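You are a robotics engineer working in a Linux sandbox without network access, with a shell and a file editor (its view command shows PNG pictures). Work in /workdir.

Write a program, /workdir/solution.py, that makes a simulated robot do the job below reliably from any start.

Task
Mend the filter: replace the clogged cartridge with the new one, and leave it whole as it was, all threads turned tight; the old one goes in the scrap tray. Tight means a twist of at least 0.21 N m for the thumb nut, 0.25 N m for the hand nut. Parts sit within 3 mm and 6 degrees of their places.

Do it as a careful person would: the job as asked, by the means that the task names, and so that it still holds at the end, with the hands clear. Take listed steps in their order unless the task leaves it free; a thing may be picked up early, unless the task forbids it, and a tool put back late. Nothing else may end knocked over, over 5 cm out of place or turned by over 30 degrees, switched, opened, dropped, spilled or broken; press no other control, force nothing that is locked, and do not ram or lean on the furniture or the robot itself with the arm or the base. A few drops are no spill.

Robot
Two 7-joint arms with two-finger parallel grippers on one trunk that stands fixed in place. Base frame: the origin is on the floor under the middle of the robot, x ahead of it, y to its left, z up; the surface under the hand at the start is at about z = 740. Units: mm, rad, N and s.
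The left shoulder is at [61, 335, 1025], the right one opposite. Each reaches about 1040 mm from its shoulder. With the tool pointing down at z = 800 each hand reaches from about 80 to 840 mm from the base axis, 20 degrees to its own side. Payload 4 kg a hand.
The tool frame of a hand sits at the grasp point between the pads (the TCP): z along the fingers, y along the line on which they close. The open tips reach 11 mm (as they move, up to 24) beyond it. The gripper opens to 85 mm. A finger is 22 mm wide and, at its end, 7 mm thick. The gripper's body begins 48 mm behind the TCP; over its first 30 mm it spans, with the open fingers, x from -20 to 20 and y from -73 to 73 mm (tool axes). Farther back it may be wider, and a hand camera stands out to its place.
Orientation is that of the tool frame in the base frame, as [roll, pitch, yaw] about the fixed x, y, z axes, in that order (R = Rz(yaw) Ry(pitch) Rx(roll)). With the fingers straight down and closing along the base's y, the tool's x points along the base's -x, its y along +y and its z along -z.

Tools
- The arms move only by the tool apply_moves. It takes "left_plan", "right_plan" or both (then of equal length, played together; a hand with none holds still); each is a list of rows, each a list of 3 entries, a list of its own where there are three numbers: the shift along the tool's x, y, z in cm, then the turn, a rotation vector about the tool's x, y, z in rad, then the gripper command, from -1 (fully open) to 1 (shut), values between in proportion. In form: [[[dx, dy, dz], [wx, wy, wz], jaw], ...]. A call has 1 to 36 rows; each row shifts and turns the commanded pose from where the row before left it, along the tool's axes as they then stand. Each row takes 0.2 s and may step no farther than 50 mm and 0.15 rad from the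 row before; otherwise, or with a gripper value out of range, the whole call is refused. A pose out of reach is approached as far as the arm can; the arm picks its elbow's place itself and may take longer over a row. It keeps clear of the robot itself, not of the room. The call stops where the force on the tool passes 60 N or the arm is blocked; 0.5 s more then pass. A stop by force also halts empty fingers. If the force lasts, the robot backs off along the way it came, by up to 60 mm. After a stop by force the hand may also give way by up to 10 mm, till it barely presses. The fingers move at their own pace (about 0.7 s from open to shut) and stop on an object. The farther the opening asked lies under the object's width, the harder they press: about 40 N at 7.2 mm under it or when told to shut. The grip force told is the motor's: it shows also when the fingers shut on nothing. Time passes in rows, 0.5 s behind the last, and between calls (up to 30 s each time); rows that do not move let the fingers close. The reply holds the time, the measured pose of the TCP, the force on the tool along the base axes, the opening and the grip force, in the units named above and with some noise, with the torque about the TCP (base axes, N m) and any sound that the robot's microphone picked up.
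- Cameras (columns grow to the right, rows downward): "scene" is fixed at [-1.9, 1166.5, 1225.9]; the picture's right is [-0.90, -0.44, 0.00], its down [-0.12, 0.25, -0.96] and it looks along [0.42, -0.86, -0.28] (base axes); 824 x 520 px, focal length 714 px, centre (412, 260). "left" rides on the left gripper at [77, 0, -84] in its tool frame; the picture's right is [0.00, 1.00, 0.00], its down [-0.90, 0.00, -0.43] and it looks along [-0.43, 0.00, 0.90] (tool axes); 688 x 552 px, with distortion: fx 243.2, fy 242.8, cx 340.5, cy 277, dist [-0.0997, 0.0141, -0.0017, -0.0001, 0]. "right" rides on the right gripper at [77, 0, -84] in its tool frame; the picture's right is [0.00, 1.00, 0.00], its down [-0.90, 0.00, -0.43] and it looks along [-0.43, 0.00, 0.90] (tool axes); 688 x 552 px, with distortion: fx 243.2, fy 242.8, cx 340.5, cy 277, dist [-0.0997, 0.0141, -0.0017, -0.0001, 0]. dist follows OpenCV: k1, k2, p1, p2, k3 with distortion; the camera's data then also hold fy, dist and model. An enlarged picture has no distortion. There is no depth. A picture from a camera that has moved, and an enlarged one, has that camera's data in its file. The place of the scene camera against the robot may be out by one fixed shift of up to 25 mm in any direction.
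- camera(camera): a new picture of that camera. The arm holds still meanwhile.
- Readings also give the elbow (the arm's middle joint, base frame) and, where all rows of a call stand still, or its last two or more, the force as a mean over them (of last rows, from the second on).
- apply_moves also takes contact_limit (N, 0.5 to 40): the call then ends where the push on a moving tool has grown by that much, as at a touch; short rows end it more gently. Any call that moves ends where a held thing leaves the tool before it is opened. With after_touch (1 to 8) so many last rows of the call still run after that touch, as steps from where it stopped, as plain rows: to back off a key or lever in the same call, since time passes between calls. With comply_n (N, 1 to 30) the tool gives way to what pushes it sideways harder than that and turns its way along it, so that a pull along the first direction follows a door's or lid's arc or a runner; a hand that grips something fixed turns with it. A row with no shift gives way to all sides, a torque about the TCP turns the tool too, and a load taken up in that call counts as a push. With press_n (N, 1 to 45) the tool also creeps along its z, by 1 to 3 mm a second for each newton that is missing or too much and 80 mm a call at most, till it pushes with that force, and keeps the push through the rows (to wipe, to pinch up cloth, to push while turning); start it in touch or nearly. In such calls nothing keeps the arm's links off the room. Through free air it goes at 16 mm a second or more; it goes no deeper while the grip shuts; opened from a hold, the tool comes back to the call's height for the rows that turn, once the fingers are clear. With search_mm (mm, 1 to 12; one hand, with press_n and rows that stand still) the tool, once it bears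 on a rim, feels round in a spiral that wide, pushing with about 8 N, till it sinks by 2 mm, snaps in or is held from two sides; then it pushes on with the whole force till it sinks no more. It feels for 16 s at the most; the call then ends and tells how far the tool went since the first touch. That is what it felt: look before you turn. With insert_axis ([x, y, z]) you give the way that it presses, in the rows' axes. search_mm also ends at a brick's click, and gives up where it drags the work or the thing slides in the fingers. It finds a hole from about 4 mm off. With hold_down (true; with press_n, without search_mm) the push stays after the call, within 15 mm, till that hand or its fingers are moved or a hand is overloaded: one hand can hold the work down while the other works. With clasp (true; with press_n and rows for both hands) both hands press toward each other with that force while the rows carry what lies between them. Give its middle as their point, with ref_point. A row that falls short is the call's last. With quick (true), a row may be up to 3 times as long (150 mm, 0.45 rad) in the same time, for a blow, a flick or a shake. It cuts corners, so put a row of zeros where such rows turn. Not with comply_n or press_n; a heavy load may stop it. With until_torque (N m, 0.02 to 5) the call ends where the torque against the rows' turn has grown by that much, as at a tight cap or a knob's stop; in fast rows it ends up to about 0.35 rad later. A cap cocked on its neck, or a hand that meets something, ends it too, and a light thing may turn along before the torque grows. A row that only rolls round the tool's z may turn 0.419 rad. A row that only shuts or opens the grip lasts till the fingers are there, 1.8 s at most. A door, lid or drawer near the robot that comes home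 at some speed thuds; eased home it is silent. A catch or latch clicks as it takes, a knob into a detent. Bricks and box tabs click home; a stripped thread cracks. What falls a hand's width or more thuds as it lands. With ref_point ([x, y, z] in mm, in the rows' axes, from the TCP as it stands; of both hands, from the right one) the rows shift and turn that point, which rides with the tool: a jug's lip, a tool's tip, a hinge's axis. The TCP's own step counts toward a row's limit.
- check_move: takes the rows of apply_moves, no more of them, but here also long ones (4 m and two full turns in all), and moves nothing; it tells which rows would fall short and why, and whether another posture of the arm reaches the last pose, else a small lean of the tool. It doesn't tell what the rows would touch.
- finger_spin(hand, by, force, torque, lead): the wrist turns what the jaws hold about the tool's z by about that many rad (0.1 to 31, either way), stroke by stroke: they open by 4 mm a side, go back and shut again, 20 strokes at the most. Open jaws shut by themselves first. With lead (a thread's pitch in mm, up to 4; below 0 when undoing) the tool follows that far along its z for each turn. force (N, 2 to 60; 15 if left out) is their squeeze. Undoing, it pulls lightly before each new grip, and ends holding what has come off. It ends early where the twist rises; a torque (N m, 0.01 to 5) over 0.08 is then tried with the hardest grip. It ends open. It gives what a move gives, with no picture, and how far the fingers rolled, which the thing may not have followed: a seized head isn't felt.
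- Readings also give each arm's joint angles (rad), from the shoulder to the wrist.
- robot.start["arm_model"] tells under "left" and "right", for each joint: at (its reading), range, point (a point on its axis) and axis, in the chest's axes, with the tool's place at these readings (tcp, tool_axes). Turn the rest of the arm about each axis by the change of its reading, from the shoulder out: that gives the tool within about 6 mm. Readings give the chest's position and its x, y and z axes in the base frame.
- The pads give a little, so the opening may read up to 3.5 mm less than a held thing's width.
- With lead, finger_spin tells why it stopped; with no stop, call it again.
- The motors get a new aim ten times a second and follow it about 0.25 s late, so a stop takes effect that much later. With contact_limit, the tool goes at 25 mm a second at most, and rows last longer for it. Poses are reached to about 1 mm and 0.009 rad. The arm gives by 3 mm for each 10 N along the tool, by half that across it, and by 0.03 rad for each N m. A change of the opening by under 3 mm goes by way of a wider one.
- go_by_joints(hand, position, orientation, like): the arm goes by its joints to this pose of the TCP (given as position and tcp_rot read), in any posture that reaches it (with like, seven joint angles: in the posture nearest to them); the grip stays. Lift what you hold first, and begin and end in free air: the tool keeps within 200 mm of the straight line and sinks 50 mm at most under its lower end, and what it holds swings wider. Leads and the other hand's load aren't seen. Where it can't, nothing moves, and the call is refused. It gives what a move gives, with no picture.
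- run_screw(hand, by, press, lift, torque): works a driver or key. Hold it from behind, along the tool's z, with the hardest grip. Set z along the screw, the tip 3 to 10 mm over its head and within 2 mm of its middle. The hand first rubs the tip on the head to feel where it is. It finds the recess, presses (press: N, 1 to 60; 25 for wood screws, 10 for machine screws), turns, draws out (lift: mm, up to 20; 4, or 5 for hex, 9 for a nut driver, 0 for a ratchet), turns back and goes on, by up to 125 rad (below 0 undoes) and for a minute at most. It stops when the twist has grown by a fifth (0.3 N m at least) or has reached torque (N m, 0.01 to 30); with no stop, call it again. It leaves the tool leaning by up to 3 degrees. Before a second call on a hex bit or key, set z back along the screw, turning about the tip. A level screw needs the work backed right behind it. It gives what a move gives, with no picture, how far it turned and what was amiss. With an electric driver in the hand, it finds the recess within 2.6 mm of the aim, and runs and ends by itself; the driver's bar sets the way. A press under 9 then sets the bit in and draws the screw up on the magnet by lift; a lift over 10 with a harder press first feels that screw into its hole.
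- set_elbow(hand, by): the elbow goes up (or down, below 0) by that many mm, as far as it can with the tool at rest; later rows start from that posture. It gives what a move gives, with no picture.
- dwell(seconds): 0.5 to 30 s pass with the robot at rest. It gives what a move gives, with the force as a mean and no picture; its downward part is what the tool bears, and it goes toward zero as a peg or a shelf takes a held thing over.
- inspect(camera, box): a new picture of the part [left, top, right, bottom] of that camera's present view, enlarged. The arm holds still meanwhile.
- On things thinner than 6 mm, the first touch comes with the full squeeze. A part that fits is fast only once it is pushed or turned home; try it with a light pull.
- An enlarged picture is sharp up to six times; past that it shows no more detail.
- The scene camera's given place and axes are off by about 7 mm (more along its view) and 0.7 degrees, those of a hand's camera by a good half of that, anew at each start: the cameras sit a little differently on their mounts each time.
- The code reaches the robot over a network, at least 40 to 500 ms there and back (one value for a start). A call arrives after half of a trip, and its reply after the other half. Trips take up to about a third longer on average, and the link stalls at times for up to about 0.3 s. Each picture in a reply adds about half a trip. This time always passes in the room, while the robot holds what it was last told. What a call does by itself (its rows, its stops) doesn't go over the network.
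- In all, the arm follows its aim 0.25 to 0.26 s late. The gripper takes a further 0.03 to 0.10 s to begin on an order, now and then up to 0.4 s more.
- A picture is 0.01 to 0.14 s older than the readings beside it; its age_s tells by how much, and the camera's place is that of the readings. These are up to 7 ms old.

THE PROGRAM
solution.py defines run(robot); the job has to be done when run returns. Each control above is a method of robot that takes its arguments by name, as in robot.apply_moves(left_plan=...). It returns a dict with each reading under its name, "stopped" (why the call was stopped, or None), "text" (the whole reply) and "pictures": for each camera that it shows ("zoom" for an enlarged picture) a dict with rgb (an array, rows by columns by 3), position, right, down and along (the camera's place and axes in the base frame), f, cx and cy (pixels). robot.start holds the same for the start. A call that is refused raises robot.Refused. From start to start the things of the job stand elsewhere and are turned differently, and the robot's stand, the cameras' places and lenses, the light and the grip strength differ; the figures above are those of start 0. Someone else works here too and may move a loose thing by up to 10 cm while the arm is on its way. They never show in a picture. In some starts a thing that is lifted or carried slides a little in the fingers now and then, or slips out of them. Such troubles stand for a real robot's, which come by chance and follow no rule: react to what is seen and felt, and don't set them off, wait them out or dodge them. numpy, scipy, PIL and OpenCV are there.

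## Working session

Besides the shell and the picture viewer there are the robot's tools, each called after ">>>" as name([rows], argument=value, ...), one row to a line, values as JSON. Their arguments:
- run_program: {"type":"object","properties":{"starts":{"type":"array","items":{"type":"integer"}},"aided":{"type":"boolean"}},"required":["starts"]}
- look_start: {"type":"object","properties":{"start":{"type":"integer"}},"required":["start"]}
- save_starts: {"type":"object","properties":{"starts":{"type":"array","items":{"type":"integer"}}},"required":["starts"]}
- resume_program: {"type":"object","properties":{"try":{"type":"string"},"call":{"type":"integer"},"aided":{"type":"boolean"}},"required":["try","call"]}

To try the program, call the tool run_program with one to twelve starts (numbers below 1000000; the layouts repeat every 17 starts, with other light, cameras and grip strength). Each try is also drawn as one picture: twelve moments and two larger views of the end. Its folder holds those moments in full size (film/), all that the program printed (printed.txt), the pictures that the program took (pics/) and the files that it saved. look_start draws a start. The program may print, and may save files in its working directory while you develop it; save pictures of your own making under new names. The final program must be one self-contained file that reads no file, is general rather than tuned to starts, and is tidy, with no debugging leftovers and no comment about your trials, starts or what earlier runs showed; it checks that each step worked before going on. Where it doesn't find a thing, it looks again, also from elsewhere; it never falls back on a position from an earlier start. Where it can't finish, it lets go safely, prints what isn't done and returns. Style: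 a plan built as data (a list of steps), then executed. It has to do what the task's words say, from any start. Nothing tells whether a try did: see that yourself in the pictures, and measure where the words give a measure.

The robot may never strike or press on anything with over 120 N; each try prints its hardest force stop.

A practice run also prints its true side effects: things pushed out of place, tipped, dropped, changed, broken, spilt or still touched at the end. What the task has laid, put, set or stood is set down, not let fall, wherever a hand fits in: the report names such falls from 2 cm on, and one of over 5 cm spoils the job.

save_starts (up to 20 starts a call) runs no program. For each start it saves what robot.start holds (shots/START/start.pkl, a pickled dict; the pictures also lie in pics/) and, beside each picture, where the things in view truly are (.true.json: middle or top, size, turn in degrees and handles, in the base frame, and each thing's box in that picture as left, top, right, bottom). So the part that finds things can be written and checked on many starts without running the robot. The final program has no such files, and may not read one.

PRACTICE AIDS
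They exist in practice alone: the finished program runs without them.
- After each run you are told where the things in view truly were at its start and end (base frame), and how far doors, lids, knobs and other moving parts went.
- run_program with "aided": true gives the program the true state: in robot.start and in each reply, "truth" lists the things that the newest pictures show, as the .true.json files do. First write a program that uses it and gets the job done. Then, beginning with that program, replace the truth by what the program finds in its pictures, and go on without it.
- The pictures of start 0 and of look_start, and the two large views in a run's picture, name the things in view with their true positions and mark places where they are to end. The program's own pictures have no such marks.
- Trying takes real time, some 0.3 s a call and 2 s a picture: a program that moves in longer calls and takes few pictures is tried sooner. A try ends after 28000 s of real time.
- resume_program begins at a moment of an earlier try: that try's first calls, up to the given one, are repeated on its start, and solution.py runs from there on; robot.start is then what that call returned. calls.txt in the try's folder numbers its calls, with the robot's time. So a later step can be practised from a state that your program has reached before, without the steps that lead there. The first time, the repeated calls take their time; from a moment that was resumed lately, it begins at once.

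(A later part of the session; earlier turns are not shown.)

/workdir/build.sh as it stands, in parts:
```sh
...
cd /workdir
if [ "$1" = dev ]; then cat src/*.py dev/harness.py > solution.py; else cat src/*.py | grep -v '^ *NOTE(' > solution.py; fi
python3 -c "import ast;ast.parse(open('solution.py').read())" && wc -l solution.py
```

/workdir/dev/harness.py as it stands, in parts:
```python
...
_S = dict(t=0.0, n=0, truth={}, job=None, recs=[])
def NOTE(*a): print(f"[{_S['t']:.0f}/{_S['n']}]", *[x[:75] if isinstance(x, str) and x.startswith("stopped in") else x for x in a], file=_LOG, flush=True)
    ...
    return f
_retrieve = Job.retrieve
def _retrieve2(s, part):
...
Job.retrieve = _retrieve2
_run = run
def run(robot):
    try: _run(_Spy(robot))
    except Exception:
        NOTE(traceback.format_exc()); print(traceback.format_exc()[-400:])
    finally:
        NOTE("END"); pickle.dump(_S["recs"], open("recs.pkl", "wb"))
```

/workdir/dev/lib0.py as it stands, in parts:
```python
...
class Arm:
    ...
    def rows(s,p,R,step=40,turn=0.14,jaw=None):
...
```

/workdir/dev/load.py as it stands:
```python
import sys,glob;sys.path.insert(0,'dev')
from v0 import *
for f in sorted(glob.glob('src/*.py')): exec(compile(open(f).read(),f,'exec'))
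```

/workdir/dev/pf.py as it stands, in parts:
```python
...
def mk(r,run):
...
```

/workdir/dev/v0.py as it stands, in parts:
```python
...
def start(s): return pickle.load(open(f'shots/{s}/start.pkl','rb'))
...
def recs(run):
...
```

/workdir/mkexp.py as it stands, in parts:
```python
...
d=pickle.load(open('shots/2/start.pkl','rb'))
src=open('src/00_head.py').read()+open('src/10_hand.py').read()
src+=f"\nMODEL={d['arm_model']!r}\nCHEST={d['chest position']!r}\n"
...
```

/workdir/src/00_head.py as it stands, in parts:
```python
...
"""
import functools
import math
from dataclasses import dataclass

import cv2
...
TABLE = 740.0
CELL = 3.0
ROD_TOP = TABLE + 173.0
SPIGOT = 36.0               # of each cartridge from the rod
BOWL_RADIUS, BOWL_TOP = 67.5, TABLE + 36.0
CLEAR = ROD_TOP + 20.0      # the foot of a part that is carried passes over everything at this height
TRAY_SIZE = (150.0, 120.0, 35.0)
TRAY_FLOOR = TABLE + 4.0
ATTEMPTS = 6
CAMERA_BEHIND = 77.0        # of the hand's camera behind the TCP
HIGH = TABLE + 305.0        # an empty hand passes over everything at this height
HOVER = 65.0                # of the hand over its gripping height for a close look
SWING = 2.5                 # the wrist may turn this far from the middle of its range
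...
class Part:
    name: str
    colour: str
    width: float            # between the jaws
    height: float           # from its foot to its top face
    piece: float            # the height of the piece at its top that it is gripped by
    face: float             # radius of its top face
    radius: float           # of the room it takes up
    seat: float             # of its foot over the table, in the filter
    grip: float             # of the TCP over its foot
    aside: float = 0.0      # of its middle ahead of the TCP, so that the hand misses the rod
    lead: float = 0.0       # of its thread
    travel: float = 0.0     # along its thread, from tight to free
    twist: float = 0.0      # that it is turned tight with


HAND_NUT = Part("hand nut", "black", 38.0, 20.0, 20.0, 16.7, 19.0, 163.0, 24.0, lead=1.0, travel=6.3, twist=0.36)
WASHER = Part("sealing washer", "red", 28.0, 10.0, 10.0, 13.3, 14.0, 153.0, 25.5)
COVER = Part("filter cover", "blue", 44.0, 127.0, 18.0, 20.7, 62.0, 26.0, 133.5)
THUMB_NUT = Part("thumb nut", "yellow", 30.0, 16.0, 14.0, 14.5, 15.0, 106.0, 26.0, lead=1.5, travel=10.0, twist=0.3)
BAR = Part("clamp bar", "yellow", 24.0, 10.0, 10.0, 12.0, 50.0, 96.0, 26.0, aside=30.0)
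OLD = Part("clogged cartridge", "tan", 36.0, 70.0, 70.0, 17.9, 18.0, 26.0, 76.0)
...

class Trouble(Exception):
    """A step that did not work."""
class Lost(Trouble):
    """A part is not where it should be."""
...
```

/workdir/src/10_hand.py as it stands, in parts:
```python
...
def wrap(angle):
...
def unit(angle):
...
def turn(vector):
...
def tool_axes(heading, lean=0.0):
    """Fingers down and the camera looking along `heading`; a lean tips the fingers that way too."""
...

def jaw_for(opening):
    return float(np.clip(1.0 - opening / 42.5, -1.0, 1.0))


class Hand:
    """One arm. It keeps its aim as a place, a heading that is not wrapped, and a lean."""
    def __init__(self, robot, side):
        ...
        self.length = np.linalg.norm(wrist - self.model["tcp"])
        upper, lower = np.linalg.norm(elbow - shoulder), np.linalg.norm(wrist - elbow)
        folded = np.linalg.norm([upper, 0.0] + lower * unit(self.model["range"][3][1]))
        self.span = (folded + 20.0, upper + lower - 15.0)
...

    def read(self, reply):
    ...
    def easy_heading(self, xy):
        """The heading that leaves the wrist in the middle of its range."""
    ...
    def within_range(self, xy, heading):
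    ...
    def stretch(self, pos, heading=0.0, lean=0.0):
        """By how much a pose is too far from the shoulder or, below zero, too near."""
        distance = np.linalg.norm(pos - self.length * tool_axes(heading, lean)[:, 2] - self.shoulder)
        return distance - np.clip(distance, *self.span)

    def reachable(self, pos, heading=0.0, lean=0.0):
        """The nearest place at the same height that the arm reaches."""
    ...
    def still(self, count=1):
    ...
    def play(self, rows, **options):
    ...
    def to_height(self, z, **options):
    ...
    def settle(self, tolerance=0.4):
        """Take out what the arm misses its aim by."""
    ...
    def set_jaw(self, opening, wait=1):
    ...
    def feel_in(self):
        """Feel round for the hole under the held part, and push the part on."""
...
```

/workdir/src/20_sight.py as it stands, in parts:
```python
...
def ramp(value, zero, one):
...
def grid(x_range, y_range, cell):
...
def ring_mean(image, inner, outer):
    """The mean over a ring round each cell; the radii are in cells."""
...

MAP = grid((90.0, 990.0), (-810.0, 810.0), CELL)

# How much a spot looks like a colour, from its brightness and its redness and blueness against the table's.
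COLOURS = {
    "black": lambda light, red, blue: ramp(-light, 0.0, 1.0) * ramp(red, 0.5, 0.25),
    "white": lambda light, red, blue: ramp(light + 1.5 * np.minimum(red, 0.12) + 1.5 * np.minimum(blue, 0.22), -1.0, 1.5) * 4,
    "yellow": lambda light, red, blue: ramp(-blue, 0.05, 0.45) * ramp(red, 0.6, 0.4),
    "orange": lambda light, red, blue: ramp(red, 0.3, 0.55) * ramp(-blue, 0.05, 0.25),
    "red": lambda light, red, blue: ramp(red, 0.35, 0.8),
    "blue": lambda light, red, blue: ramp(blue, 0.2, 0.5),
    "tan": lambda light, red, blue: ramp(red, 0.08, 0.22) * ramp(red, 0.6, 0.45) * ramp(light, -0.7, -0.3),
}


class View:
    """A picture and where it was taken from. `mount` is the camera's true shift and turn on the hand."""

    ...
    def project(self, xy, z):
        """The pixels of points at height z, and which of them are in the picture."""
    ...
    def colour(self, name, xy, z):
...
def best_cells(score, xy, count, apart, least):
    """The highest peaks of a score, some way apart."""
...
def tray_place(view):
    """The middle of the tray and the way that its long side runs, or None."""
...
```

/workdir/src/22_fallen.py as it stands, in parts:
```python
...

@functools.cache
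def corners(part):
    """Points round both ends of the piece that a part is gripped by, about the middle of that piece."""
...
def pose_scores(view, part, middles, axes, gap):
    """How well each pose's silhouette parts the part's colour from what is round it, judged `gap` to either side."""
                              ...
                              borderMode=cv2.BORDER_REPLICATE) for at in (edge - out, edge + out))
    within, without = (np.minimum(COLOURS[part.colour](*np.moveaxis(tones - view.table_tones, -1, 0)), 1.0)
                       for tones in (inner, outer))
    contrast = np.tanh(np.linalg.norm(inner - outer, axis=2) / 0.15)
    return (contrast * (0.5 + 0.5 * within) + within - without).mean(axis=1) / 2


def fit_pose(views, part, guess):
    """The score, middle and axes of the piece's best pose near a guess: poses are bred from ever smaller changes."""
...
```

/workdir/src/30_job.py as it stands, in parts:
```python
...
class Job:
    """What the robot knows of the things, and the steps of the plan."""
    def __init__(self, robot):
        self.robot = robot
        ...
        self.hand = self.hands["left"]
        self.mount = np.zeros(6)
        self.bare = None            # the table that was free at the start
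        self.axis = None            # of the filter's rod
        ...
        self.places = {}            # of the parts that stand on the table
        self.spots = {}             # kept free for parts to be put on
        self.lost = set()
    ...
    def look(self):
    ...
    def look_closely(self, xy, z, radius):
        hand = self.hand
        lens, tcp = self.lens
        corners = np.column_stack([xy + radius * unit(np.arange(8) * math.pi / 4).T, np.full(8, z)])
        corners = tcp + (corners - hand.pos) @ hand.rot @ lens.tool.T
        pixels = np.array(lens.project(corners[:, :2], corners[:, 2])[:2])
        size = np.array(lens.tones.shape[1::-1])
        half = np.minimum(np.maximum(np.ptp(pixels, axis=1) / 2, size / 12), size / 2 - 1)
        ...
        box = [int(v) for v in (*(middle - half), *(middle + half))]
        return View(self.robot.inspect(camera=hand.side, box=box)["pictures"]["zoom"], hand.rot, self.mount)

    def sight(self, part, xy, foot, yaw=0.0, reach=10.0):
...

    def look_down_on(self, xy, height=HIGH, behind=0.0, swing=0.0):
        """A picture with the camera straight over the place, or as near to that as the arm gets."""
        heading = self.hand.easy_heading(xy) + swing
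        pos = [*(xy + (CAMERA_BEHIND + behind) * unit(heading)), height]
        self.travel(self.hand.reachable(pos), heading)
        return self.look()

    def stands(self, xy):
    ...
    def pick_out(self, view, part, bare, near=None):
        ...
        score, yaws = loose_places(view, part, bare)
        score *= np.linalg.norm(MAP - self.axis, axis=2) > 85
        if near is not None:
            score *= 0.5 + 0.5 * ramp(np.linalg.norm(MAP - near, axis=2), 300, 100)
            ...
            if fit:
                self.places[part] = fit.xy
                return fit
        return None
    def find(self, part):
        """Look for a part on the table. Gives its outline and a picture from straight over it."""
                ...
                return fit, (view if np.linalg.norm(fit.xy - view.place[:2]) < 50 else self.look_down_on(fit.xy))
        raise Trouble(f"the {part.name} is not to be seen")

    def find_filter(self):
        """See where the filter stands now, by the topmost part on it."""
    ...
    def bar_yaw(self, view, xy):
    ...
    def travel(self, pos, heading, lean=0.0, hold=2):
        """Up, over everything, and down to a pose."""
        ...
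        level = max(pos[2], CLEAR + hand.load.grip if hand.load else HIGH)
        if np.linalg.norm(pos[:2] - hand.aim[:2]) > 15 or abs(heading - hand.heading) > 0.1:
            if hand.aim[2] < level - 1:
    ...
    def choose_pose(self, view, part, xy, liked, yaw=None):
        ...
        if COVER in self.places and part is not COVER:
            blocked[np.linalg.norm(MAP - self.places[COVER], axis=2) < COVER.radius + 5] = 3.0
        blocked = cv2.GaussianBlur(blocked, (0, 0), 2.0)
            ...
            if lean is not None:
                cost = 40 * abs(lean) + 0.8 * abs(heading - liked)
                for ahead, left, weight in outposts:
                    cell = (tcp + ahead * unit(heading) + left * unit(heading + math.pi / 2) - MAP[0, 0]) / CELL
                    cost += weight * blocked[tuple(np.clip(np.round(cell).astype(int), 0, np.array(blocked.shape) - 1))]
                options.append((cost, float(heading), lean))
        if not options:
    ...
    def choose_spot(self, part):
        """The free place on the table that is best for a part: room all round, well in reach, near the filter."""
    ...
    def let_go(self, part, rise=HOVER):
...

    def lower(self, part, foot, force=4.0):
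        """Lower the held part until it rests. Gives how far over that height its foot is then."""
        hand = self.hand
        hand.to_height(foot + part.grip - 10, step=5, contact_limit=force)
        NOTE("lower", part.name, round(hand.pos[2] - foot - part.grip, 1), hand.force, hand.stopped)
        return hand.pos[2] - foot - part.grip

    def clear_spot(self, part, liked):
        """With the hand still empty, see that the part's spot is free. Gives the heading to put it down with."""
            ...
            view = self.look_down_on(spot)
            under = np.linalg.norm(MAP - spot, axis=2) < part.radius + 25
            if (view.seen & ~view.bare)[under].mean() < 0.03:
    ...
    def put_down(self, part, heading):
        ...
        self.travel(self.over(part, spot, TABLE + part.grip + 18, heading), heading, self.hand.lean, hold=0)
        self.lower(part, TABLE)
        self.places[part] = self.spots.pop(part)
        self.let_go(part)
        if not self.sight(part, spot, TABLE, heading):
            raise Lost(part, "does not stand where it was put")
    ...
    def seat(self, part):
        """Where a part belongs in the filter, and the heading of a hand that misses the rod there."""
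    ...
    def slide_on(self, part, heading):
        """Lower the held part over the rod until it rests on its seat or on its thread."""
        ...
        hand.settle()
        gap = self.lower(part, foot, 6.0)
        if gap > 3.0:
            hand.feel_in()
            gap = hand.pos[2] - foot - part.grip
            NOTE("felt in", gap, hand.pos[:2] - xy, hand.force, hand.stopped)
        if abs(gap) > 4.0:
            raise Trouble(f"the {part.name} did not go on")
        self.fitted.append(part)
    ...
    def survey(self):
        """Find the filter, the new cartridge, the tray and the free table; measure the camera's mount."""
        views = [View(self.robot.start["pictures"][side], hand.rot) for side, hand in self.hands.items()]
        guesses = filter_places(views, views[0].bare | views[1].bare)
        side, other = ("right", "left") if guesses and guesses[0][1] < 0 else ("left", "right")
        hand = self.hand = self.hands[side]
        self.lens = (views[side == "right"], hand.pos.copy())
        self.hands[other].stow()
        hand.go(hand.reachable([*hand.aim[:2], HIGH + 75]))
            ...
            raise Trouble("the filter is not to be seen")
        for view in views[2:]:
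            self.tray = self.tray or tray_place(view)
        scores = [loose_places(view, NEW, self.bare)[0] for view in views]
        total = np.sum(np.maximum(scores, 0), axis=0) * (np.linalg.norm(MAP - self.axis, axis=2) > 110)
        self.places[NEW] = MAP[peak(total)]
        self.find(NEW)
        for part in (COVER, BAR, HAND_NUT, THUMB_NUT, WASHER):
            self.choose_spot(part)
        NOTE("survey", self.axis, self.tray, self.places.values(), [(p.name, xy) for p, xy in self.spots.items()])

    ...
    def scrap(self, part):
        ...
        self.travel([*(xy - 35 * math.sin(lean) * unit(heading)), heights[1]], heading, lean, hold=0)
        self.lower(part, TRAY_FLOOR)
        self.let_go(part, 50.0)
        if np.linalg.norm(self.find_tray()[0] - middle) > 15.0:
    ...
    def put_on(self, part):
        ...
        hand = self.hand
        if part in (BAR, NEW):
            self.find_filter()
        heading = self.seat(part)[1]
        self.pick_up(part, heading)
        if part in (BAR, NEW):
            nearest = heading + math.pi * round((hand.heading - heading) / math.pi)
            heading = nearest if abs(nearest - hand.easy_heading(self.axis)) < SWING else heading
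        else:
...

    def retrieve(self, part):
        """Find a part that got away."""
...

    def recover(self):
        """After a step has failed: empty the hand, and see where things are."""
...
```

View /tmp/m.png

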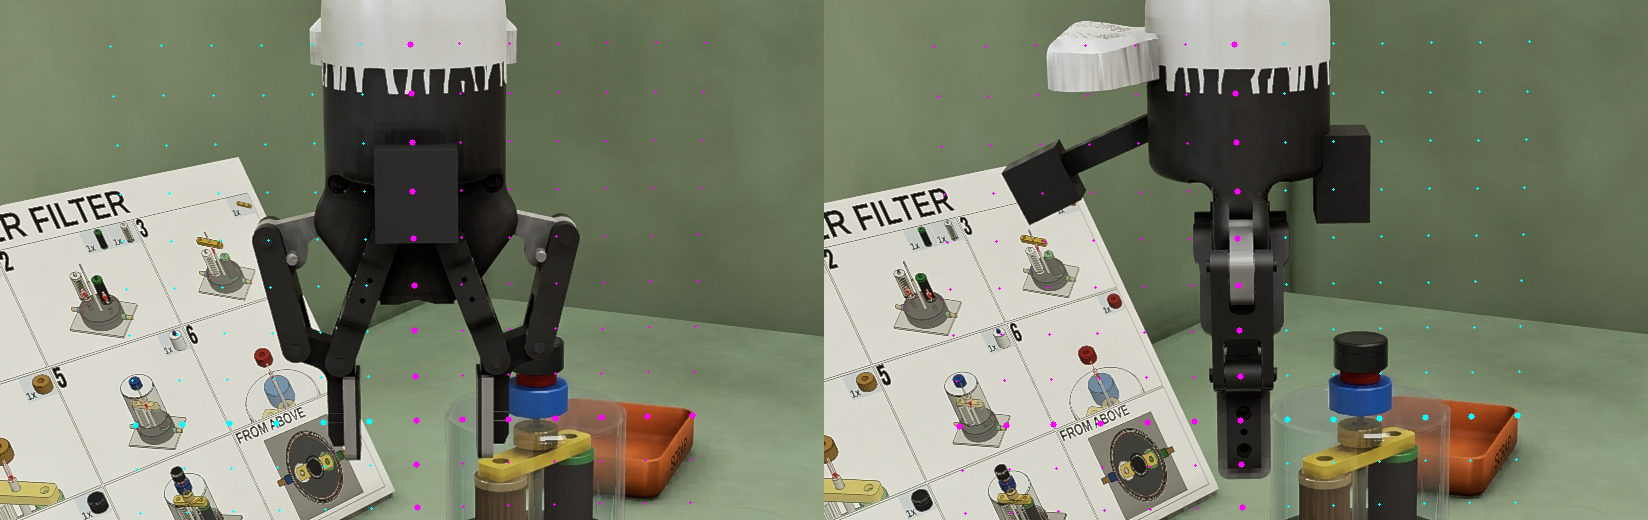

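```bash
cd /workdir
python3 - <<'EOF'
import re
p='src/00_head.py'
s=open(p).read()
s=s.replace("from dataclasses import dataclass\n","from dataclasses import dataclass, replace\n")
s=s.replace("import functools\n","import functools\nimport itertools\n")
s=s.replace('''BOWL_RADIUS, BOWL_TOP = 67.5, TABLE + 36.0
''','''BOWL_RADIUS, BOWL_TOP = 67.5, TABLE + 36.0
PLATE_TOP = TABLE + 6.0
LEAFLET_TOP = TABLE + 270.0
''')
s=s.replace('''    twist: float = 0.0      # that it is turned tight with
''','''    twist: float = 0.0      # that it is turned tight with
    tell: tuple = ()        # width, height and rise of another piece, which tells its top end from its foot
''')
s=s.replace('26.0, 133.5)','26.0, 133.5, tell=(123.0, 109.0, -63.5))')
s=s.replace('travel=10.0, twist=0.3)','travel=10.0, twist=0.3,\n                 tell=(20.0, 4.0, -7.0))')
s=s.replace('"tan", 36.0, 70.0, 70.0, 17.9, 18.0, 26.0, 76.0)','"tan", 36.0, 70.0, 70.0, 17.9, 18.0, 26.0, 76.0, tell=(10.0, 7.0, 38.5))')
s=s.replace('NEW = Part("new cartridge", "white", 36.0, 70.0, 70.0, 17.9, 18.0, 26.0, 76.0)','NEW = replace(OLD, name="new cartridge", colour="white")')
s=s.replace('CARBON = Part("carbon cartridge", "green", 36.0, 70.0, 70.0, 17.9, 18.0, 26.0, 76.0)','CARBON = replace(OLD, name="carbon cartridge", colour="green")')
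open(p,'w').write(s)

p='src/10_hand.py'
s=open(p).read()
s=s.replace('''        upper, lower = np.linalg.norm(elbow - shoulder), np.linalg.norm(wrist - elbow)
''','''        upper, lower = self.links = np.linalg.norm(elbow - shoulder), np.linalg.norm(wrist - elbow)
''')
s=s.replace('''        distance = np.linalg.norm(pos - self.length * tool_axes(heading, lean)[:, 2] - self.shoulder)
        return distance - np.clip(distance, *self.span)
''','''        along = tool_axes(heading, lean)[:, 2]
        wrist = pos - self.length * along - self.shoulder
        distance, (upper, lower) = np.linalg.norm(wrist), self.links
        if not self.span[0] <= distance <= self.span[1]:
            return distance - np.clip(distance, *self.span)
        slope = math.asin(wrist[2] / distance) - math.acos((distance ** 2 + lower ** 2 - upper ** 2) / (2 * distance * lower))
        forearm = [*(math.cos(slope) * unit(math.atan2(wrist[1], wrist[0]))), math.sin(slope)]
        return float(along @ forearm < math.cos(self.model["range"][5][1] - 0.07))
''')
s=s.replace('''def jaw_for(opening):''','''def hand_skin(opening):
    """Points that fill out the fingers, links, body, wrist and fittings of a hand, in its own axes."""
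    jaw = opening / 2
    boxes = [((-11, 11), (jaw, jaw + 8), (-20, 23)), ((-14, 14), (jaw, jaw + 30), (-45, -22)), ((-20, 20), (0, 70), (-95, -48)),
             ((-40, 40), (0, 40), (-310, -100)), ((-54, -32), (0, 17), (-126, -86)), ((62, 95), (0, 17), (-120, -87)),
             ((40, 76), (0, 45), (-165, -140))]
    half = [point for box in boxes
            for point in itertools.product(*(np.linspace(low, high, 2 + int((high - low) / 14)) for low, high in box))]
    return np.concatenate([half, np.multiply(half, [1, -1, 1])])


def jaw_for(opening):''')
open(p,'w').write(s)

p='src/20_sight.py'
s=open(p).read()
s=s.replace('''MAP = grid((90.0, 990.0), (-810.0, 810.0), CELL)
''','''MAP = grid((90.0, 990.0), (-810.0, 810.0), CELL)


def disc(middle, radius):
    return np.linalg.norm(MAP - middle, axis=2) < radius


def slab(middle, yaw, size):
    return (np.abs((MAP - middle) @ turn([0.0, 0.0, yaw])[:2, :2]) < np.divide(size, 2)).all(axis=2)


def map_values(image, xy):
    cells = np.clip(np.round((xy - MAP[0, 0]) / CELL).astype(int), 0, np.array(image.shape) - 1)
    return image[cells[..., 0], cells[..., 1]]

''')
open(p,'w').write(s)

p='src/22_fallen.py'
s=open(p).read()
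s=s.replace('''    within, without = (np.minimum(COLOURS[part.colour](*np.moveaxis(tones - view.table_tones, -1, 0)), 1.0)
                       for tones in (inner, outer))
    contrast = np.tanh(np.linalg.norm(inner - outer, axis=2) / 0.15)
    return (contrast * (0.5 + 0.5 * within) + within - without).mean(axis=1) / 2
''','''    within, without = (COLOURS[part.colour](*np.moveaxis(tones - view.table_tones, -1, 0)) for tones in (inner, outer))
    contrast = np.tanh(np.linalg.norm(inner - outer, axis=2) / 0.15)
    return (contrast * ramp(within, -1.0, 1.0) + np.tanh(2 * (within - without))).mean(axis=1) / 2
''')
s=s.replace('''@functools.cache
def corners''','''def fallen_places(views, part, relief, table):
    """Where a part that fell may lie: spots of its colour that the views agree on, close over something that bears it."""
    size = np.abs(corners(part)).max() / CELL
    highest = cv2.dilate(relief, np.ones((15, 15))) + part.height + part.width
    levels = TABLE + np.array([10.0, 25.0, 40.0, 60.0, 85.0, 115.0, 140.0, 165.0])
    scores = []
    for z in levels:
        looks = [view.colour(part.colour, MAP, z) for view in views]
        spots = [(ring_mean(likeness, 0, size) - ring_mean(likeness, size + 1, size + 5), ring_mean(seen, 0, size + 5) > 0.99)
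                 for likeness, seen in looks]
        total = sum(np.sqrt(np.maximum(spot, 0)) * whole for spot, whole in spots)
        scores.append(total / np.maximum(sum(whole for _, whole in spots), 2) * (table & (z < highest)))
    level = levels[np.argmax(scores, axis=0)]
    return [np.array([*MAP[cell], level[cell]]) for cell in best_cells(np.max(scores, axis=0), MAP, 3, 45.0, 0.15)]


@functools.cache
def corners''')
s+='''

def top_end(views, part, middle, axes):
    """The way from the foot of a fitted part to its top, as far as its shape tells."""
    if part.tell:
        width, piece, rise = part.tell
        ends = middle + np.outer([rise, -rise], axes[:, 2])
        first, second = np.sum([pose_scores(view, replace(part, width=width, piece=piece), ends, np.array([axes] * 2), 1.0)
                                for view in views], axis=0)
        NOTE("tell", first, second)
        return axes[:, 2] * math.copysign(1.0, first - second)
    return axes[:, 2] * math.copysign(1.0, axes[2, 2])
'''
open(p,'w').write(s)

p='src/30_job.py'
s=open(p).read()
# stands
s=s.replace('''    def look_down_on(self, xy, height=HIGH, behind=0.0, swing=0.0):
        """A picture with the camera straight over the place, or as near to that as the arm gets."""
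        heading = self.hand.easy_heading(xy) + swing
        pos = [*(xy + (CAMERA_BEHIND + behind) * unit(heading)), height]
        self.travel(self.hand.reachable(pos), heading)
        return self.look()
''','''    def hover(self, xy, height=HIGH):
        """Bring the camera straight over a place, or as near to that as the arm gets."""
        xy = np.maximum(xy, [NEAREST, -np.inf])
        heading = self.hand.easy_heading(xy)
        self.travel(self.hand.reachable([*(xy + CAMERA_BEHIND * unit(heading)), height]), heading)

    def look_down_on(self, xy, height=HIGH):
        self.hover(xy, height)
        return self.look()
''')
s=s.replace('''        return View(self.robot.inspect(camera=hand.side, box=box)["pictures"]["zoom"], hand.rot, self.mount)
''','''        view = View(self.robot.inspect(camera=hand.side, box=box)["pictures"]["zoom"], hand.rot, self.mount)
        view.table_tones = lens.table_tones
        return view
''')
s=s.replace('''        raise Trouble(f"the {part.name} is not to be seen")

    def find_filter''','''        raise Lost(part, "does not stand on the table")

    def find_filter''')
s=s.replace('''        if np.linalg.norm(pos[:2] - hand.aim[:2]) > 15 or abs(heading - hand.heading) > 0.1:''','''        if np.linalg.norm(pos[:2] - hand.aim[:2]) > 15 or math.hypot(heading - hand.heading, lean - hand.lean) > 0.1:''')
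s=s.replace('''            blocked[np.linalg.norm(MAP - self.places[COVER], axis=2) < COVER.radius + 5] = 3.0''','''            blocked[disc(self.places[COVER], COVER.radius + 5)] = 3.0''')
s=s.replace('''                    cell = (tcp + ahead * unit(heading) + left * unit(heading + math.pi / 2) - MAP[0, 0]) / CELL
                    cost += weight * blocked[tuple(np.clip(np.round(cell).astype(int), 0, np.array(blocked.shape) - 1))]
''','''                    cost += weight * map_values(blocked, tcp + ahead * unit(heading) + left * unit(heading + math.pi / 2))
''')
s=s.replace('''        score *= np.linalg.norm(MAP - self.axis, axis=2) > 85
''','''        score *= ~disc(self.axis, 85)
''')
s=s.replace('''under = np.linalg.norm(MAP - spot, axis=2) < part.radius + 25''','''under = disc(spot, part.radius + 25)''')
s=s.replace('''(np.linalg.norm(MAP - self.axis, axis=2) > 110)''','''~disc(self.axis, 110)''')
s=s.replace('''    def lower(self, part, foot, force=4.0):
        """Lower the held part until it rests. Gives how far over that height its foot is then."""
        hand = self.hand
        hand.to_height(foot + part.grip - 10, step=5, contact_limit=force)
        NOTE("lower", part.name, round(hand.pos[2] - foot - part.grip, 1), hand.force, hand.stopped)
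        return hand.pos[2] - foot - part.grip
''','''    def lower(self, lowest=TABLE + 10.0, force=4.0):
        """Lower the held part until it rests."""
        self.hand.to_height(lowest, step=5, contact_limit=force)
        NOTE("lower", self.hand.load.name, round(self.hand.pos[2] - self.hand.load.grip, 1), self.hand.force, self.hand.stopped)
''')
s=s.replace("        self.lower(part, TABLE)\n","        self.lower()\n")
s=s.replace("        self.lower(part, TRAY_FLOOR)\n","        self.lower()\n")
s=s.replace('''        gap = self.lower(part, foot, 6.0)
        if gap > 3.0:
            hand.feel_in()
            gap = hand.pos[2] - foot - part.grip
            NOTE("felt in", gap, hand.pos[:2] - xy, hand.force, hand.stopped)
        if abs(gap) > 4.0:
''','''        self.lower(foot + part.grip - 10, 6.0)
        if hand.pos[2] > foot + part.grip + 3.0:
            hand.feel_in()
            NOTE("felt in", hand.pos[2] - foot - part.grip, hand.pos[:2] - xy, hand.force, hand.stopped)
        if abs(hand.pos[2] - foot - part.grip) > 4.0:
''')
s=s.replace('''        self.find(NEW)
        for part in''','''        self.bare |= disc(self.find(NEW)[0].xy, 45.0)
        for part in''')
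s=s.replace('''        for view in views[2:]:
            self.tray = self.tray or tray_place(view)
''','''        self.inlet = self.bar_yaw(self.look_down_on(self.axis), self.axis)
        for view in views[2:]:
            self.tray = self.tray or tray_place(view)
''')
s=s.replace('NOTE("survey", self.axis,','NOTE("survey", self.axis, math.degrees(self.inlet),')
# bar keeps its sense
s=s.replace('''        self.places[part] = self.spots.pop(part)
        self.let_go(part)
''','''        self.places[part], self.yaws[part] = self.spots.pop(part), heading
        self.let_go(part)
''')
s=s.replace('''                self.places[part] = fit.xy
                return fit''','''                last = self.yaws.get(part, 0.0)
                fit.yaw = last + wrap(2 * (fit.yaw - last)) / 2
                self.places[part], self.yaws[part] = fit.xy, fit.yaw
                return fit''')
s=s.replace('''        self.spots = {}             # kept free''','''        self.yaws = {}
        self.spots = {}             # kept free''')
s=s.replace('''                cost = 40 * abs(lean) + 0.8 * abs(heading - liked)
''','''                cost = 40 * abs(lean) + (0.8 * abs(heading - liked) if yaw is None else 4.0 * abs(wrap(heading - yaw)))
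''')
s=s.replace('''        if part in (BAR, NEW):
            nearest = heading + math.pi * round((hand.heading - heading) / math.pi)
            heading = nearest if abs(nearest - hand.easy_heading(self.axis)) < SWING else heading
        else:
            heading = hand.heading
        self.slide_on(part, heading)
''','''        self.slide_on(part, heading if part in (BAR, NEW) else hand.heading)
''')
a=s.index('    def retrieve(self, part):'); b=s.index('    def recover(self):')
s=s[:a]+'''    def relief(self):
        """How high things stand at each cell of the map, and which cells belong to the table."""
        table = np.cumsum(self.bare, axis=0) > 0
        height = np.where(table & ~self.bare, LEAFLET_TOP, TABLE).astype(np.float32)
        layers = [(slab(self.axis, self.inlet, (250, 200)), TABLE)]
        if self.tray:
            layers += [(slab(*self.tray, np.add(TRAY_SIZE[:2], margin)), z)
                       for margin, z in ((40, TABLE), (6, TABLE + TRAY_SIZE[2]), (-16, TRAY_FLOOR))]
        layers += [(slab(self.axis, self.inlet, (156, 156)), PLATE_TOP), (slab(self.axis, self.inlet, (206, 16)), TABLE + 24),
                   (disc(self.axis, BOWL_RADIUS), BOWL_TOP), (disc(self.axis, COVER.radius), self.foot(COVER)),
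                   (disc(self.seat(NEW)[0], 7), BOWL_TOP + 4), (disc(self.axis, 5), ROD_TOP)]
        for where, z in layers:
            height[where] = z
        things = [(part, self.seat(part)[0], self.inlet, self.foot(part)) for part in self.fitted]
        for part, xy, yaw, foot in things + [(part, xy, self.yaws[part], TABLE) for part, xy in self.places.items()]:
            body = slab(xy, yaw, (2 * BAR.radius, BAR.width)) if part is BAR else disc(xy, part.width / 2)
            height = np.maximum(height, body * (foot + part.height))
            if part is COVER:
                height = np.maximum(height, disc(xy, part.radius) * (foot + part.height - part.piece))
        return height.astype(np.float32), table & (height < LEAFLET_TOP)

    def track_down(self, part, near):
        """Search the table and the filter for a part. Gives its piece's middle and axes, and the way to its top."""
        views, best = [], (0.0,)
        for places in (near + TRIANGLE, self.axis + 2.2 * TRIANGLE, self.axis - 2.2 * TRIANGLE):
            views += [self.look_down_on(xy, HIGH + 50) for xy in places]
            self.bare |= functools.reduce(np.logical_or, [view.bare for view in views])
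            for guess in fallen_places(views, part, *self.relief()):
                zooms = []
                for shift in TRIANGLE:
                    self.hover(guess[:2] + shift, max(HIGH, guess[2] + 200))
                    zooms.append(self.look_closely(guess[:2], guess[2], part.radius + part.height / 2 + 20))
                score, middle, axes = fit_pose(zooms, part, guess)
                NOTE("   fitted", part.name, guess, round(score, 2), middle, axes[:, 2])
                if score > best[0]:
                    best = score, middle, axes, top_end(zooms, part, middle, axes)
                if score > 0.7:
                    break
            if best[0] > 0.5:
                return best[1:]
        raise Trouble(f"the {part.name} is not to be seen")

    def plan_regrip(self, part, middle, axes, up):
        """How to take a fallen part and set it on its spot as near to upright as may be: two poses, and its top's way."""
        hand, spot, relief = self.hand, self.spots[part], self.relief()[0]
        reliefs = [cv2.dilate(relief, np.ones((size, size))) for size in (3, 9)]
        skin = hand_skin(part.width + 10)
        piece = corners(part) @ axes.T
        lengthwise = axes[:, 0] if part is BAR else up

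        def cost(tcp, heading, lean, gap):
            points = tcp + skin @ tool_axes(heading, lean).T
            tight, roomy = ((points[:, 2] - map_values(height, points[:, :2])).min() for height in reliefs)
            if tight < gap or any(hand.stretch(tcp + [0, 0, rise], heading, lean) for rise in (0, 100)):
                return math.inf
            return lean ** 2 + 0.2 * abs(heading - hand.easy_heading(tcp)) + (roomy < gap)

        def all_round(xy):
            return hand.easy_heading(xy) + np.linspace(-2.25, 2.25, 13)

        headings = all_round(middle)
        if abs(lengthwise[2]) < 0.99:
            headings = hand.within_range(middle, math.atan2(lengthwise[1], lengthwise[0]) + np.array([0.0, math.pi]))
            headings = headings[np.abs(headings - hand.easy_heading(middle)) < SWING]
        slides = np.unique(np.array([-1, -0.5, 0, 0.5, 1]) * max(np.abs(piece @ lengthwise).max() - 15.0, 0.0))
        options = []
        for heading, lean, slide, depth in itertools.product(headings, np.radians(range(-60, 50, 5)), slides, (6, 12, 16, 19)):
            tool = tool_axes(heading, lean)
            tcp = middle + slide * lengthwise - depth * tool[:, 2]
            held = (middle - tcp) @ tool
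            over_body = (skin - held) @ (up @ tool) + part.piece / 2
            if held[2] + (piece @ tool[:, 2]).min() < -24 or (part is COVER and over_body.min() < 1.0):
                continue
            grip_cost = cost(tcp, heading, lean, 0.5) + depth / 20 + abs(slide) / 60
            for pitch in (0.0,) if part is BAR else (0.0, math.pi / 2, -math.pi / 2):
                end_lean = lean + wrap(math.atan2(up[:2] @ unit(heading), up[2]) - pitch)
                rest = part.radius if pitch else part.height - part.piece / 2
                if grip_cost < math.inf and rest + ((skin - held) @ tool_axes(0.0, end_lean)[2]).min() > -2.0:
                    options.append((grip_cost + end_lean ** 2 + 5 * abs(pitch), (tcp, heading, lean), held, end_lean, rest, pitch))
        for _, grip, held, lean, rest, pitch in sorted(options, key=lambda option: option[0]):
            ends = [([*spot, TABLE + rest] - tool_axes(heading, lean) @ held, heading, lean) for heading in all_round(spot)]
            costs = [cost(*end, -2.5) for end in ends]
            if min(costs) < math.inf:
                end = ends[np.argmin(costs)]
                return grip, end, np.array([*(math.sin(pitch) * unit(end[1])), math.cos(pitch)])
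        raise Trouble(f"the hand cannot get at the {part.name}")

    def regrip(self, part, grip, end):
        """Take a fallen part in one pose of the hand and set it down in another."""
        hand = self.hand
        hand.jaw = jaw_for(part.width + 10)
        self.travel(grip[0] + [0, 0, 100], *grip[1:])
        hand.settle(1.0)
        hand.to_height(grip[0][2] + 30, step=5, contact_limit=8)
        hand.settle()
        hand.to_height(grip[0][2], step=5, contact_limit=6)
        NOTE("   at part", hand.pos - grip[0], hand.stopped)
        if hand.aim[2] > grip[0][2] + 4.0:
            raise Trouble(f"the fingers met something over the {part.name}")
        hand.set_jaw(0.0, 2)
        NOTE("   shut", hand.width)
        if abs(hand.width - part.width) > 4.0:
            raise Trouble(f"the fingers did not close on the {part.name}")
        if not hand.to_height(hand.aim[2] + 15, step=4, contact_limit=12):
            raise Trouble(f"the {part.name} is caught")
        hand.load = part
        self.travel(end[0] + [0, 0, 100], *end[1:], hold=0)
        hand.to_height(end[0][2] + 15, step=20)
        self.lower()
        NOTE("   set down", hand.pos - end[0])
        self.let_go(part)

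    def right_way_up(self, part, xy):
        return True

    def retrieve(self, part):
        """Find a part that got away. Unless it fell where it belongs, stand it on a free place."""
        if part in self.fitted:
            self.fitted.remove(part)
        near, expected = self.places.pop(part, self.hand.aim[:2]), np.zeros(3)
        self.raised[part] = part.travel
        for _ in range(6):
            middle, axes, up = self.track_down(part, near)
            near, foot = middle[:2], middle[2] + part.piece / 2 - part.height
            standing = abs(up[2]) > 0.96
            up = np.array([0.0, 0.0, 1.0]) if standing and foot > TABLE - 8 else -up if up @ expected < -0.7 else up
            NOTE("   found", part.name, middle, up)
            if part is OLD and self.tray and map_values(slab(*self.tray, TRAY_SIZE[:2]), near):
                self.scrapped = True
                break
            if standing and abs(foot - self.foot(part)) < 3.0 and np.linalg.norm(near - self.seat(part)[0]) < 4.0:
                if part is not BAR or abs(axes[:2, 0] @ unit(self.inlet)) > 0.997:
                    self.fitted.append(part)
                    break
            if standing and abs(foot - TABLE) < 3.5 and self.relief()[0][disc(near, part.radius + 30)].max() <= TABLE:
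                if self.right_way_up(part, near):
                    self.places[part], self.yaws[part] = near, math.atan2(axes[1, 0], axes[0, 0])
                    self.spots.pop(part, None)
                    break
                up = -up
            self.clear_spot(part, self.hand.heading)
            grip, end, expected = self.plan_regrip(part, middle, axes, up)
            NOTE("   regrip", grip[0], np.degrees(grip[1:]), end[0], np.degrees(end[1:]), expected)
            self.regrip(part, grip, end)
            near = self.spots[part]
            self.rise()
        else:
            raise Trouble(f"the {part.name} could not be stood up")
        self.lost.remove(part)

'''+s[b:]
open(p,'w').write(s)
p='src/00_head.py'
s=open(p).read()
s=s.replace('''HOVER = 65.0 ''','''NEAREST = 270.0             # the camera keeps this far ahead of the trunk
TRIANGLE = np.array([[0.0, 0.0], [-60.0, 125.0], [-40.0, -130.0]])      # places to look from, about a thing
HOVER = 65.0 ''')
open(p,'w').write(s)
EOF
./build.sh dev; grep -n "look_down_on(" src/30_job.py | cut -c1-140
```

```text
1517 solution.py
56:    def look_down_on(self, xy, height=HIGH):
62:        yield self.look_down_on(xy)
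64:            yield self.look_down_on(xy + shift, HIGH + 50)
87:                return fit, (view if np.linalg.norm(fit.xy - view.place[:2]) < 50 else self.look_down_on(fit.xy))
266:            view = self.look_down_on(spot)
401:            views.append(self.look_down_on(xy, HIGH + 50))
408:        self.inlet = self.bar_yaw(self.look_down_on(self.axis), self.axis)
424:        self.look_down_on(guess)
602:            views += [self.look_down_on(xy, HIGH + 50) for xy in places]
```

```bash
cd /workdir && python3 - <<'EOF'
p='src/30_job.py'
s=open(p).read()
s=s.replace('''        self.mount = np.zeros(6)
        self.bare = None ''','''        self.first = {hand: (View(robot.start["pictures"][side], hand.rot), hand.pos) for side, hand in self.hands.items()}
        self.mount = np.zeros(6)
        self.bare = None ''')
s=s.replace("lens, tcp = self.lens\n","lens, tcp = self.first[hand]\n")
s=s.replace('''        views = [View(self.robot.start["pictures"][side], hand.rot) for side, hand in self.hands.items()]
''','''        views = [view for view, _ in self.first.values()]
''')
s=s.replace('''        self.lens = (views[side == "right"], hand.pos.copy())
''','')
s=s.replace('''        self.raised[part] = part.travel
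        for _ in range(6):
            middle, axes, up''','''        with contextlib.suppress(Trouble):
            self.find_filter()
        for _ in range(6):
            middle, axes, up''')
s=s.replace('''            if standing and abs(foot - self.foot(part)) < 3.0 and np.linalg.norm(near - self.seat(part)[0]) < 4.0:
''','''            self.raised[part] = float(np.clip(foot - TABLE - part.seat, 0.0, part.travel))
            if standing and abs(foot - self.foot(part)) < 3.0 and np.linalg.norm(near - self.seat(part)[0]) < 4.0:
''')
s=s.replace('''(disc(self.axis, COVER.radius), self.foot(COVER)),''','''(disc(self.axis, COVER.radius), TABLE + COVER.seat),''')
s=s.replace('''        corners = np.column_stack([xy + radius * unit(np.arange(8) * math.pi / 4).T, np.full(8, z)])
        corners = tcp + (corners - hand.pos) @ hand.rot @ lens.tool.T
        pixels = np.array(lens.project(corners[:, :2], corners[:, 2])[:2])
''','''        ring = np.column_stack([xy + radius * unit(np.arange(8) * math.pi / 4).T, np.full(8, z)])
        ring = tcp + (ring - hand.pos) @ hand.rot @ lens.tool.T
        pixels = np.array(lens.project(ring[:, :2], ring[:, 2])[:2])
''')
open(p,'w').write(s)
p='src/00_head.py'
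s=open(p).read()
s=s.replace("import functools\n","import contextlib\nimport functools\n")
open(p,'w').write(s)

p='dev/harness.py'
s=open(p).read()
a=s.index('_retrieve = Job.retrieve'); b=s.index('_run = run')
s=s[:a]+'''def _truth(part):
    t = _S["truth"].get(part.name); return t and (t[0] + [0, 0, 54.5 * (part is COVER) * (t[1] < 10)], t[1])
_track = Job.track_down
def _track2(s, part, near):
    n0 = _S["n"]
    try: r = _track(s, part, near)
    except Trouble:
        t = _truth(part); NOTE("MISSED", part.name, t); n1 = _S["n"]
        if t[0][2] > 700:
            for d in TRIANGLE:
                s.hover(t[0][:2] + d, max(HIGH, t[0][2] + 200)); s.look_closely(t[0][:2], t[0][2], part.radius + part.height / 2 + 20)
        _S["tracks"].append((part.name, n0, n1, t, None, s.relief(), _S["n"])); raise
    t = _truth(part); NOTE("TRACKED", part.name, r[0], "up", r[2], "err", r[0] - t[0], "tilt", t[1], "from axis", round(np.linalg.norm(t[0][:2] - s.axis)))
    _S["tracks"].append((part.name, n0, _S["n"], t, r, s.relief(), _S["n"]))
    return r
Job.track_down = _track2
_S["tracks"] = []
'''+s[b:]
s=s.replace('''pickle.dump(_S["recs"], open("recs.pkl", "wb"))''','''pickle.dump(_S["recs"], open("recs.pkl", "wb")); pickle.dump(_S["tracks"], open("tracks.pkl", "wb"))''')
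open(p,'w').write(s)
EOF
cat > dev/drops.py <<'EOF'

# practice drops: the fingers open once, somewhere on the way of a carried part
_rng = np.random.default_rng()
_D = dict(armed=None, left=0.0)
_play = Hand.play
def _play2(s, rows, **options):
    job = _S["job"]
    if _D["armed"] and s.load is _D["armed"] and s.load not in job.fitted and not options:
        for k, row in enumerate(rows):
            _D["left"] -= 10 * np.linalg.norm(row[0])
            if _D["left"] < 0:
                _D["armed"] = None; NOTE("DROP", s.load.name, "row", k, "of", len(rows), "from", s.pos)
                rows = rows + s.still(max(0, k + 3 - len(rows)))
                _play(s, [[r[0], r[1], jaw_for(s.load.width + 20) if i >= k else r[2]] for i, r in enumerate(rows)])
                s.play(s.still(3)); s.stopped = "dropped"; return
    _play(s, rows, **options)
Hand.play = _play2
def arm(part, low, high): _D["armed"], _D["left"] = part, _rng.uniform(low, high)
def _way2(s, part, xy):
    if part in (HAND_NUT, THUMB_NUT, WASHER):
        h = s.hand; e = h.easy_heading(xy); h.jaw = -1.0
        for back, up in ((77, 100), (0, 75)):
            s.travel(h.reachable([*(xy + back * unit(e)), TABLE + part.height + up]), e); s.look_closely(xy, TABLE + part.height, part.face + 16)
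            _S["recs"][-1].update(face=part.name, xy=xy, tilt=_truth(part)[1])
    return _truth(part)[1] < 90 or part is BAR
Job.right_way_up = _way2
EOF
cat > /tmp/b.py <<'EOF'
exec(open('dev/pf.py').read())
def NOTE(*a): print(*a)
class Rb: start=start(4)
job=Job(Rb); run='017_start4'; R=recs(run)
ns=[n for n,r in R.items() if 'zoom' not in r['file']][:4]
job.bare=functools.reduce(np.logical_or,[v.bare for v in [x[0] for x in job.first.values()]+[mk(R[n],run) for n in ns]])
job.axis=np.array([355.,171.]);job.inlet=math.radians(125);job.tray=(np.array([395.,-134.]),math.radians(-100));job.fitted=[CARBON]
job.bare|=disc([232,365],45)
job.places={COVER:np.array([444.,378]),BAR:np.array([361.,574]),WASHER:np.array([563.,592]),THUMB_NUT:np.array([479.,551]),HAND_NUT:np.array([507.,33])}
job.yaws={p:math.radians(22) for p in job.places}
rel,tab=job.relief()
Image.fromarray(np.clip((rel-740)*1.5+40*tab,0,255).astype(np.uint8)[::-1,::-1]).resize((1080,600)).save('/tmp/m.png')
ws=[n for n in R if 379<=n<=396 and 'zoom' not in R[n]['file'] and 'scene' not in R[n]['file']]
t0=time.time();print(ws,fallen_places([mk(R[n],run) for n in ws[:3]],NEW,rel,tab),time.time()-t0)
def axes_for(up):
    up=np.array(up,float);up/=np.linalg.norm(up);x=np.cross(up,[0.3,0.5,0.1]);x/=np.linalg.norm(x);return np.column_stack([x,np.cross(up,x),up]),up
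for part,m,up in ((NEW,[344,525,758],[1,0,0]),(NEW,[344,525,758],[-1,0,0]),(NEW,[335,200,795],[.8,.57,0.1]),(THUMB_NUT,[300,400,747],[0,0,-1]),(THUMB_NUT,[320,150,773],[0,0,1]),(HAND_NUT,[600,-50,759],[0,1,0]),(WASHER,[300,450,754],[1,1,0]),(COVER,[500,500,802],[0,1,0])):
    pl=dict(job.places); job.places.pop(part,None); job.spots={}; job.choose_spot(part)
    ax,up=axes_for(up); t0=time.time()
    try:
        g,e,x=job.plan_regrip(part,np.array(m,float),ax,up)
        print(part.name,m,up,'grip',g[0],np.degrees(g[1:]),'end',e[0],np.degrees(e[1:]),x,round(time.time()-t0,1))
    except Trouble as t: print(part.name,m,t)
    job.places=pl
EOF
python3 /tmp/b.py
```

```text
[379, 382, 386, 390, 394] [array([342., 516., 750.]), array([426., 552., 750.]), array([666., 504., 800.])] 2.1461455821990967
new cartridge [344, 525, 758] [1. 0. 0.] grip [348.92 525.   776.35] [180.  15.] end [459.4  654.81 779.92] [196.42 -75.  ] [-0. -0.  1.] 0.4
new cartridge [344, 525, 758] [-1.  0.  0.] grip [344. 525. 774.] [180.   0.] end [477. 660. 774.] [217.91   0.  ] [-0.79 -0.61  0.  ] 0.4
new cartridge [335, 200, 795] [0.81 0.58 0.1 ] grip [358.68 216.87 810.13] [215.47  35.  ] end [467.45 652.56 805.46] [217.91 -49.19] [-0. -0.  1.] 0.6
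thumb nut [300, 400, 747] the hand cannot get at the thumb nut
thumb nut [320, 150, 773] the hand cannot get at the thumb nut
hand nut [600, -50, 759] [0. 1. 0.] grip [600. -50. 765.] [90.  0.] end [507.  33. 765.] [145.89   0.  ] [-0.83  0.56  0.  ] 0.3
sealing washer [300, 450, 754] [0.71 0.71 0.  ] grip [300. 450. 766.] [225.   0.] end [558. 582. 766.] [206.35   0.  ] [0.9  0.44 0.  ] 0.2
filter cover [500, 500, 802] the hand cannot get at the filter cover
```

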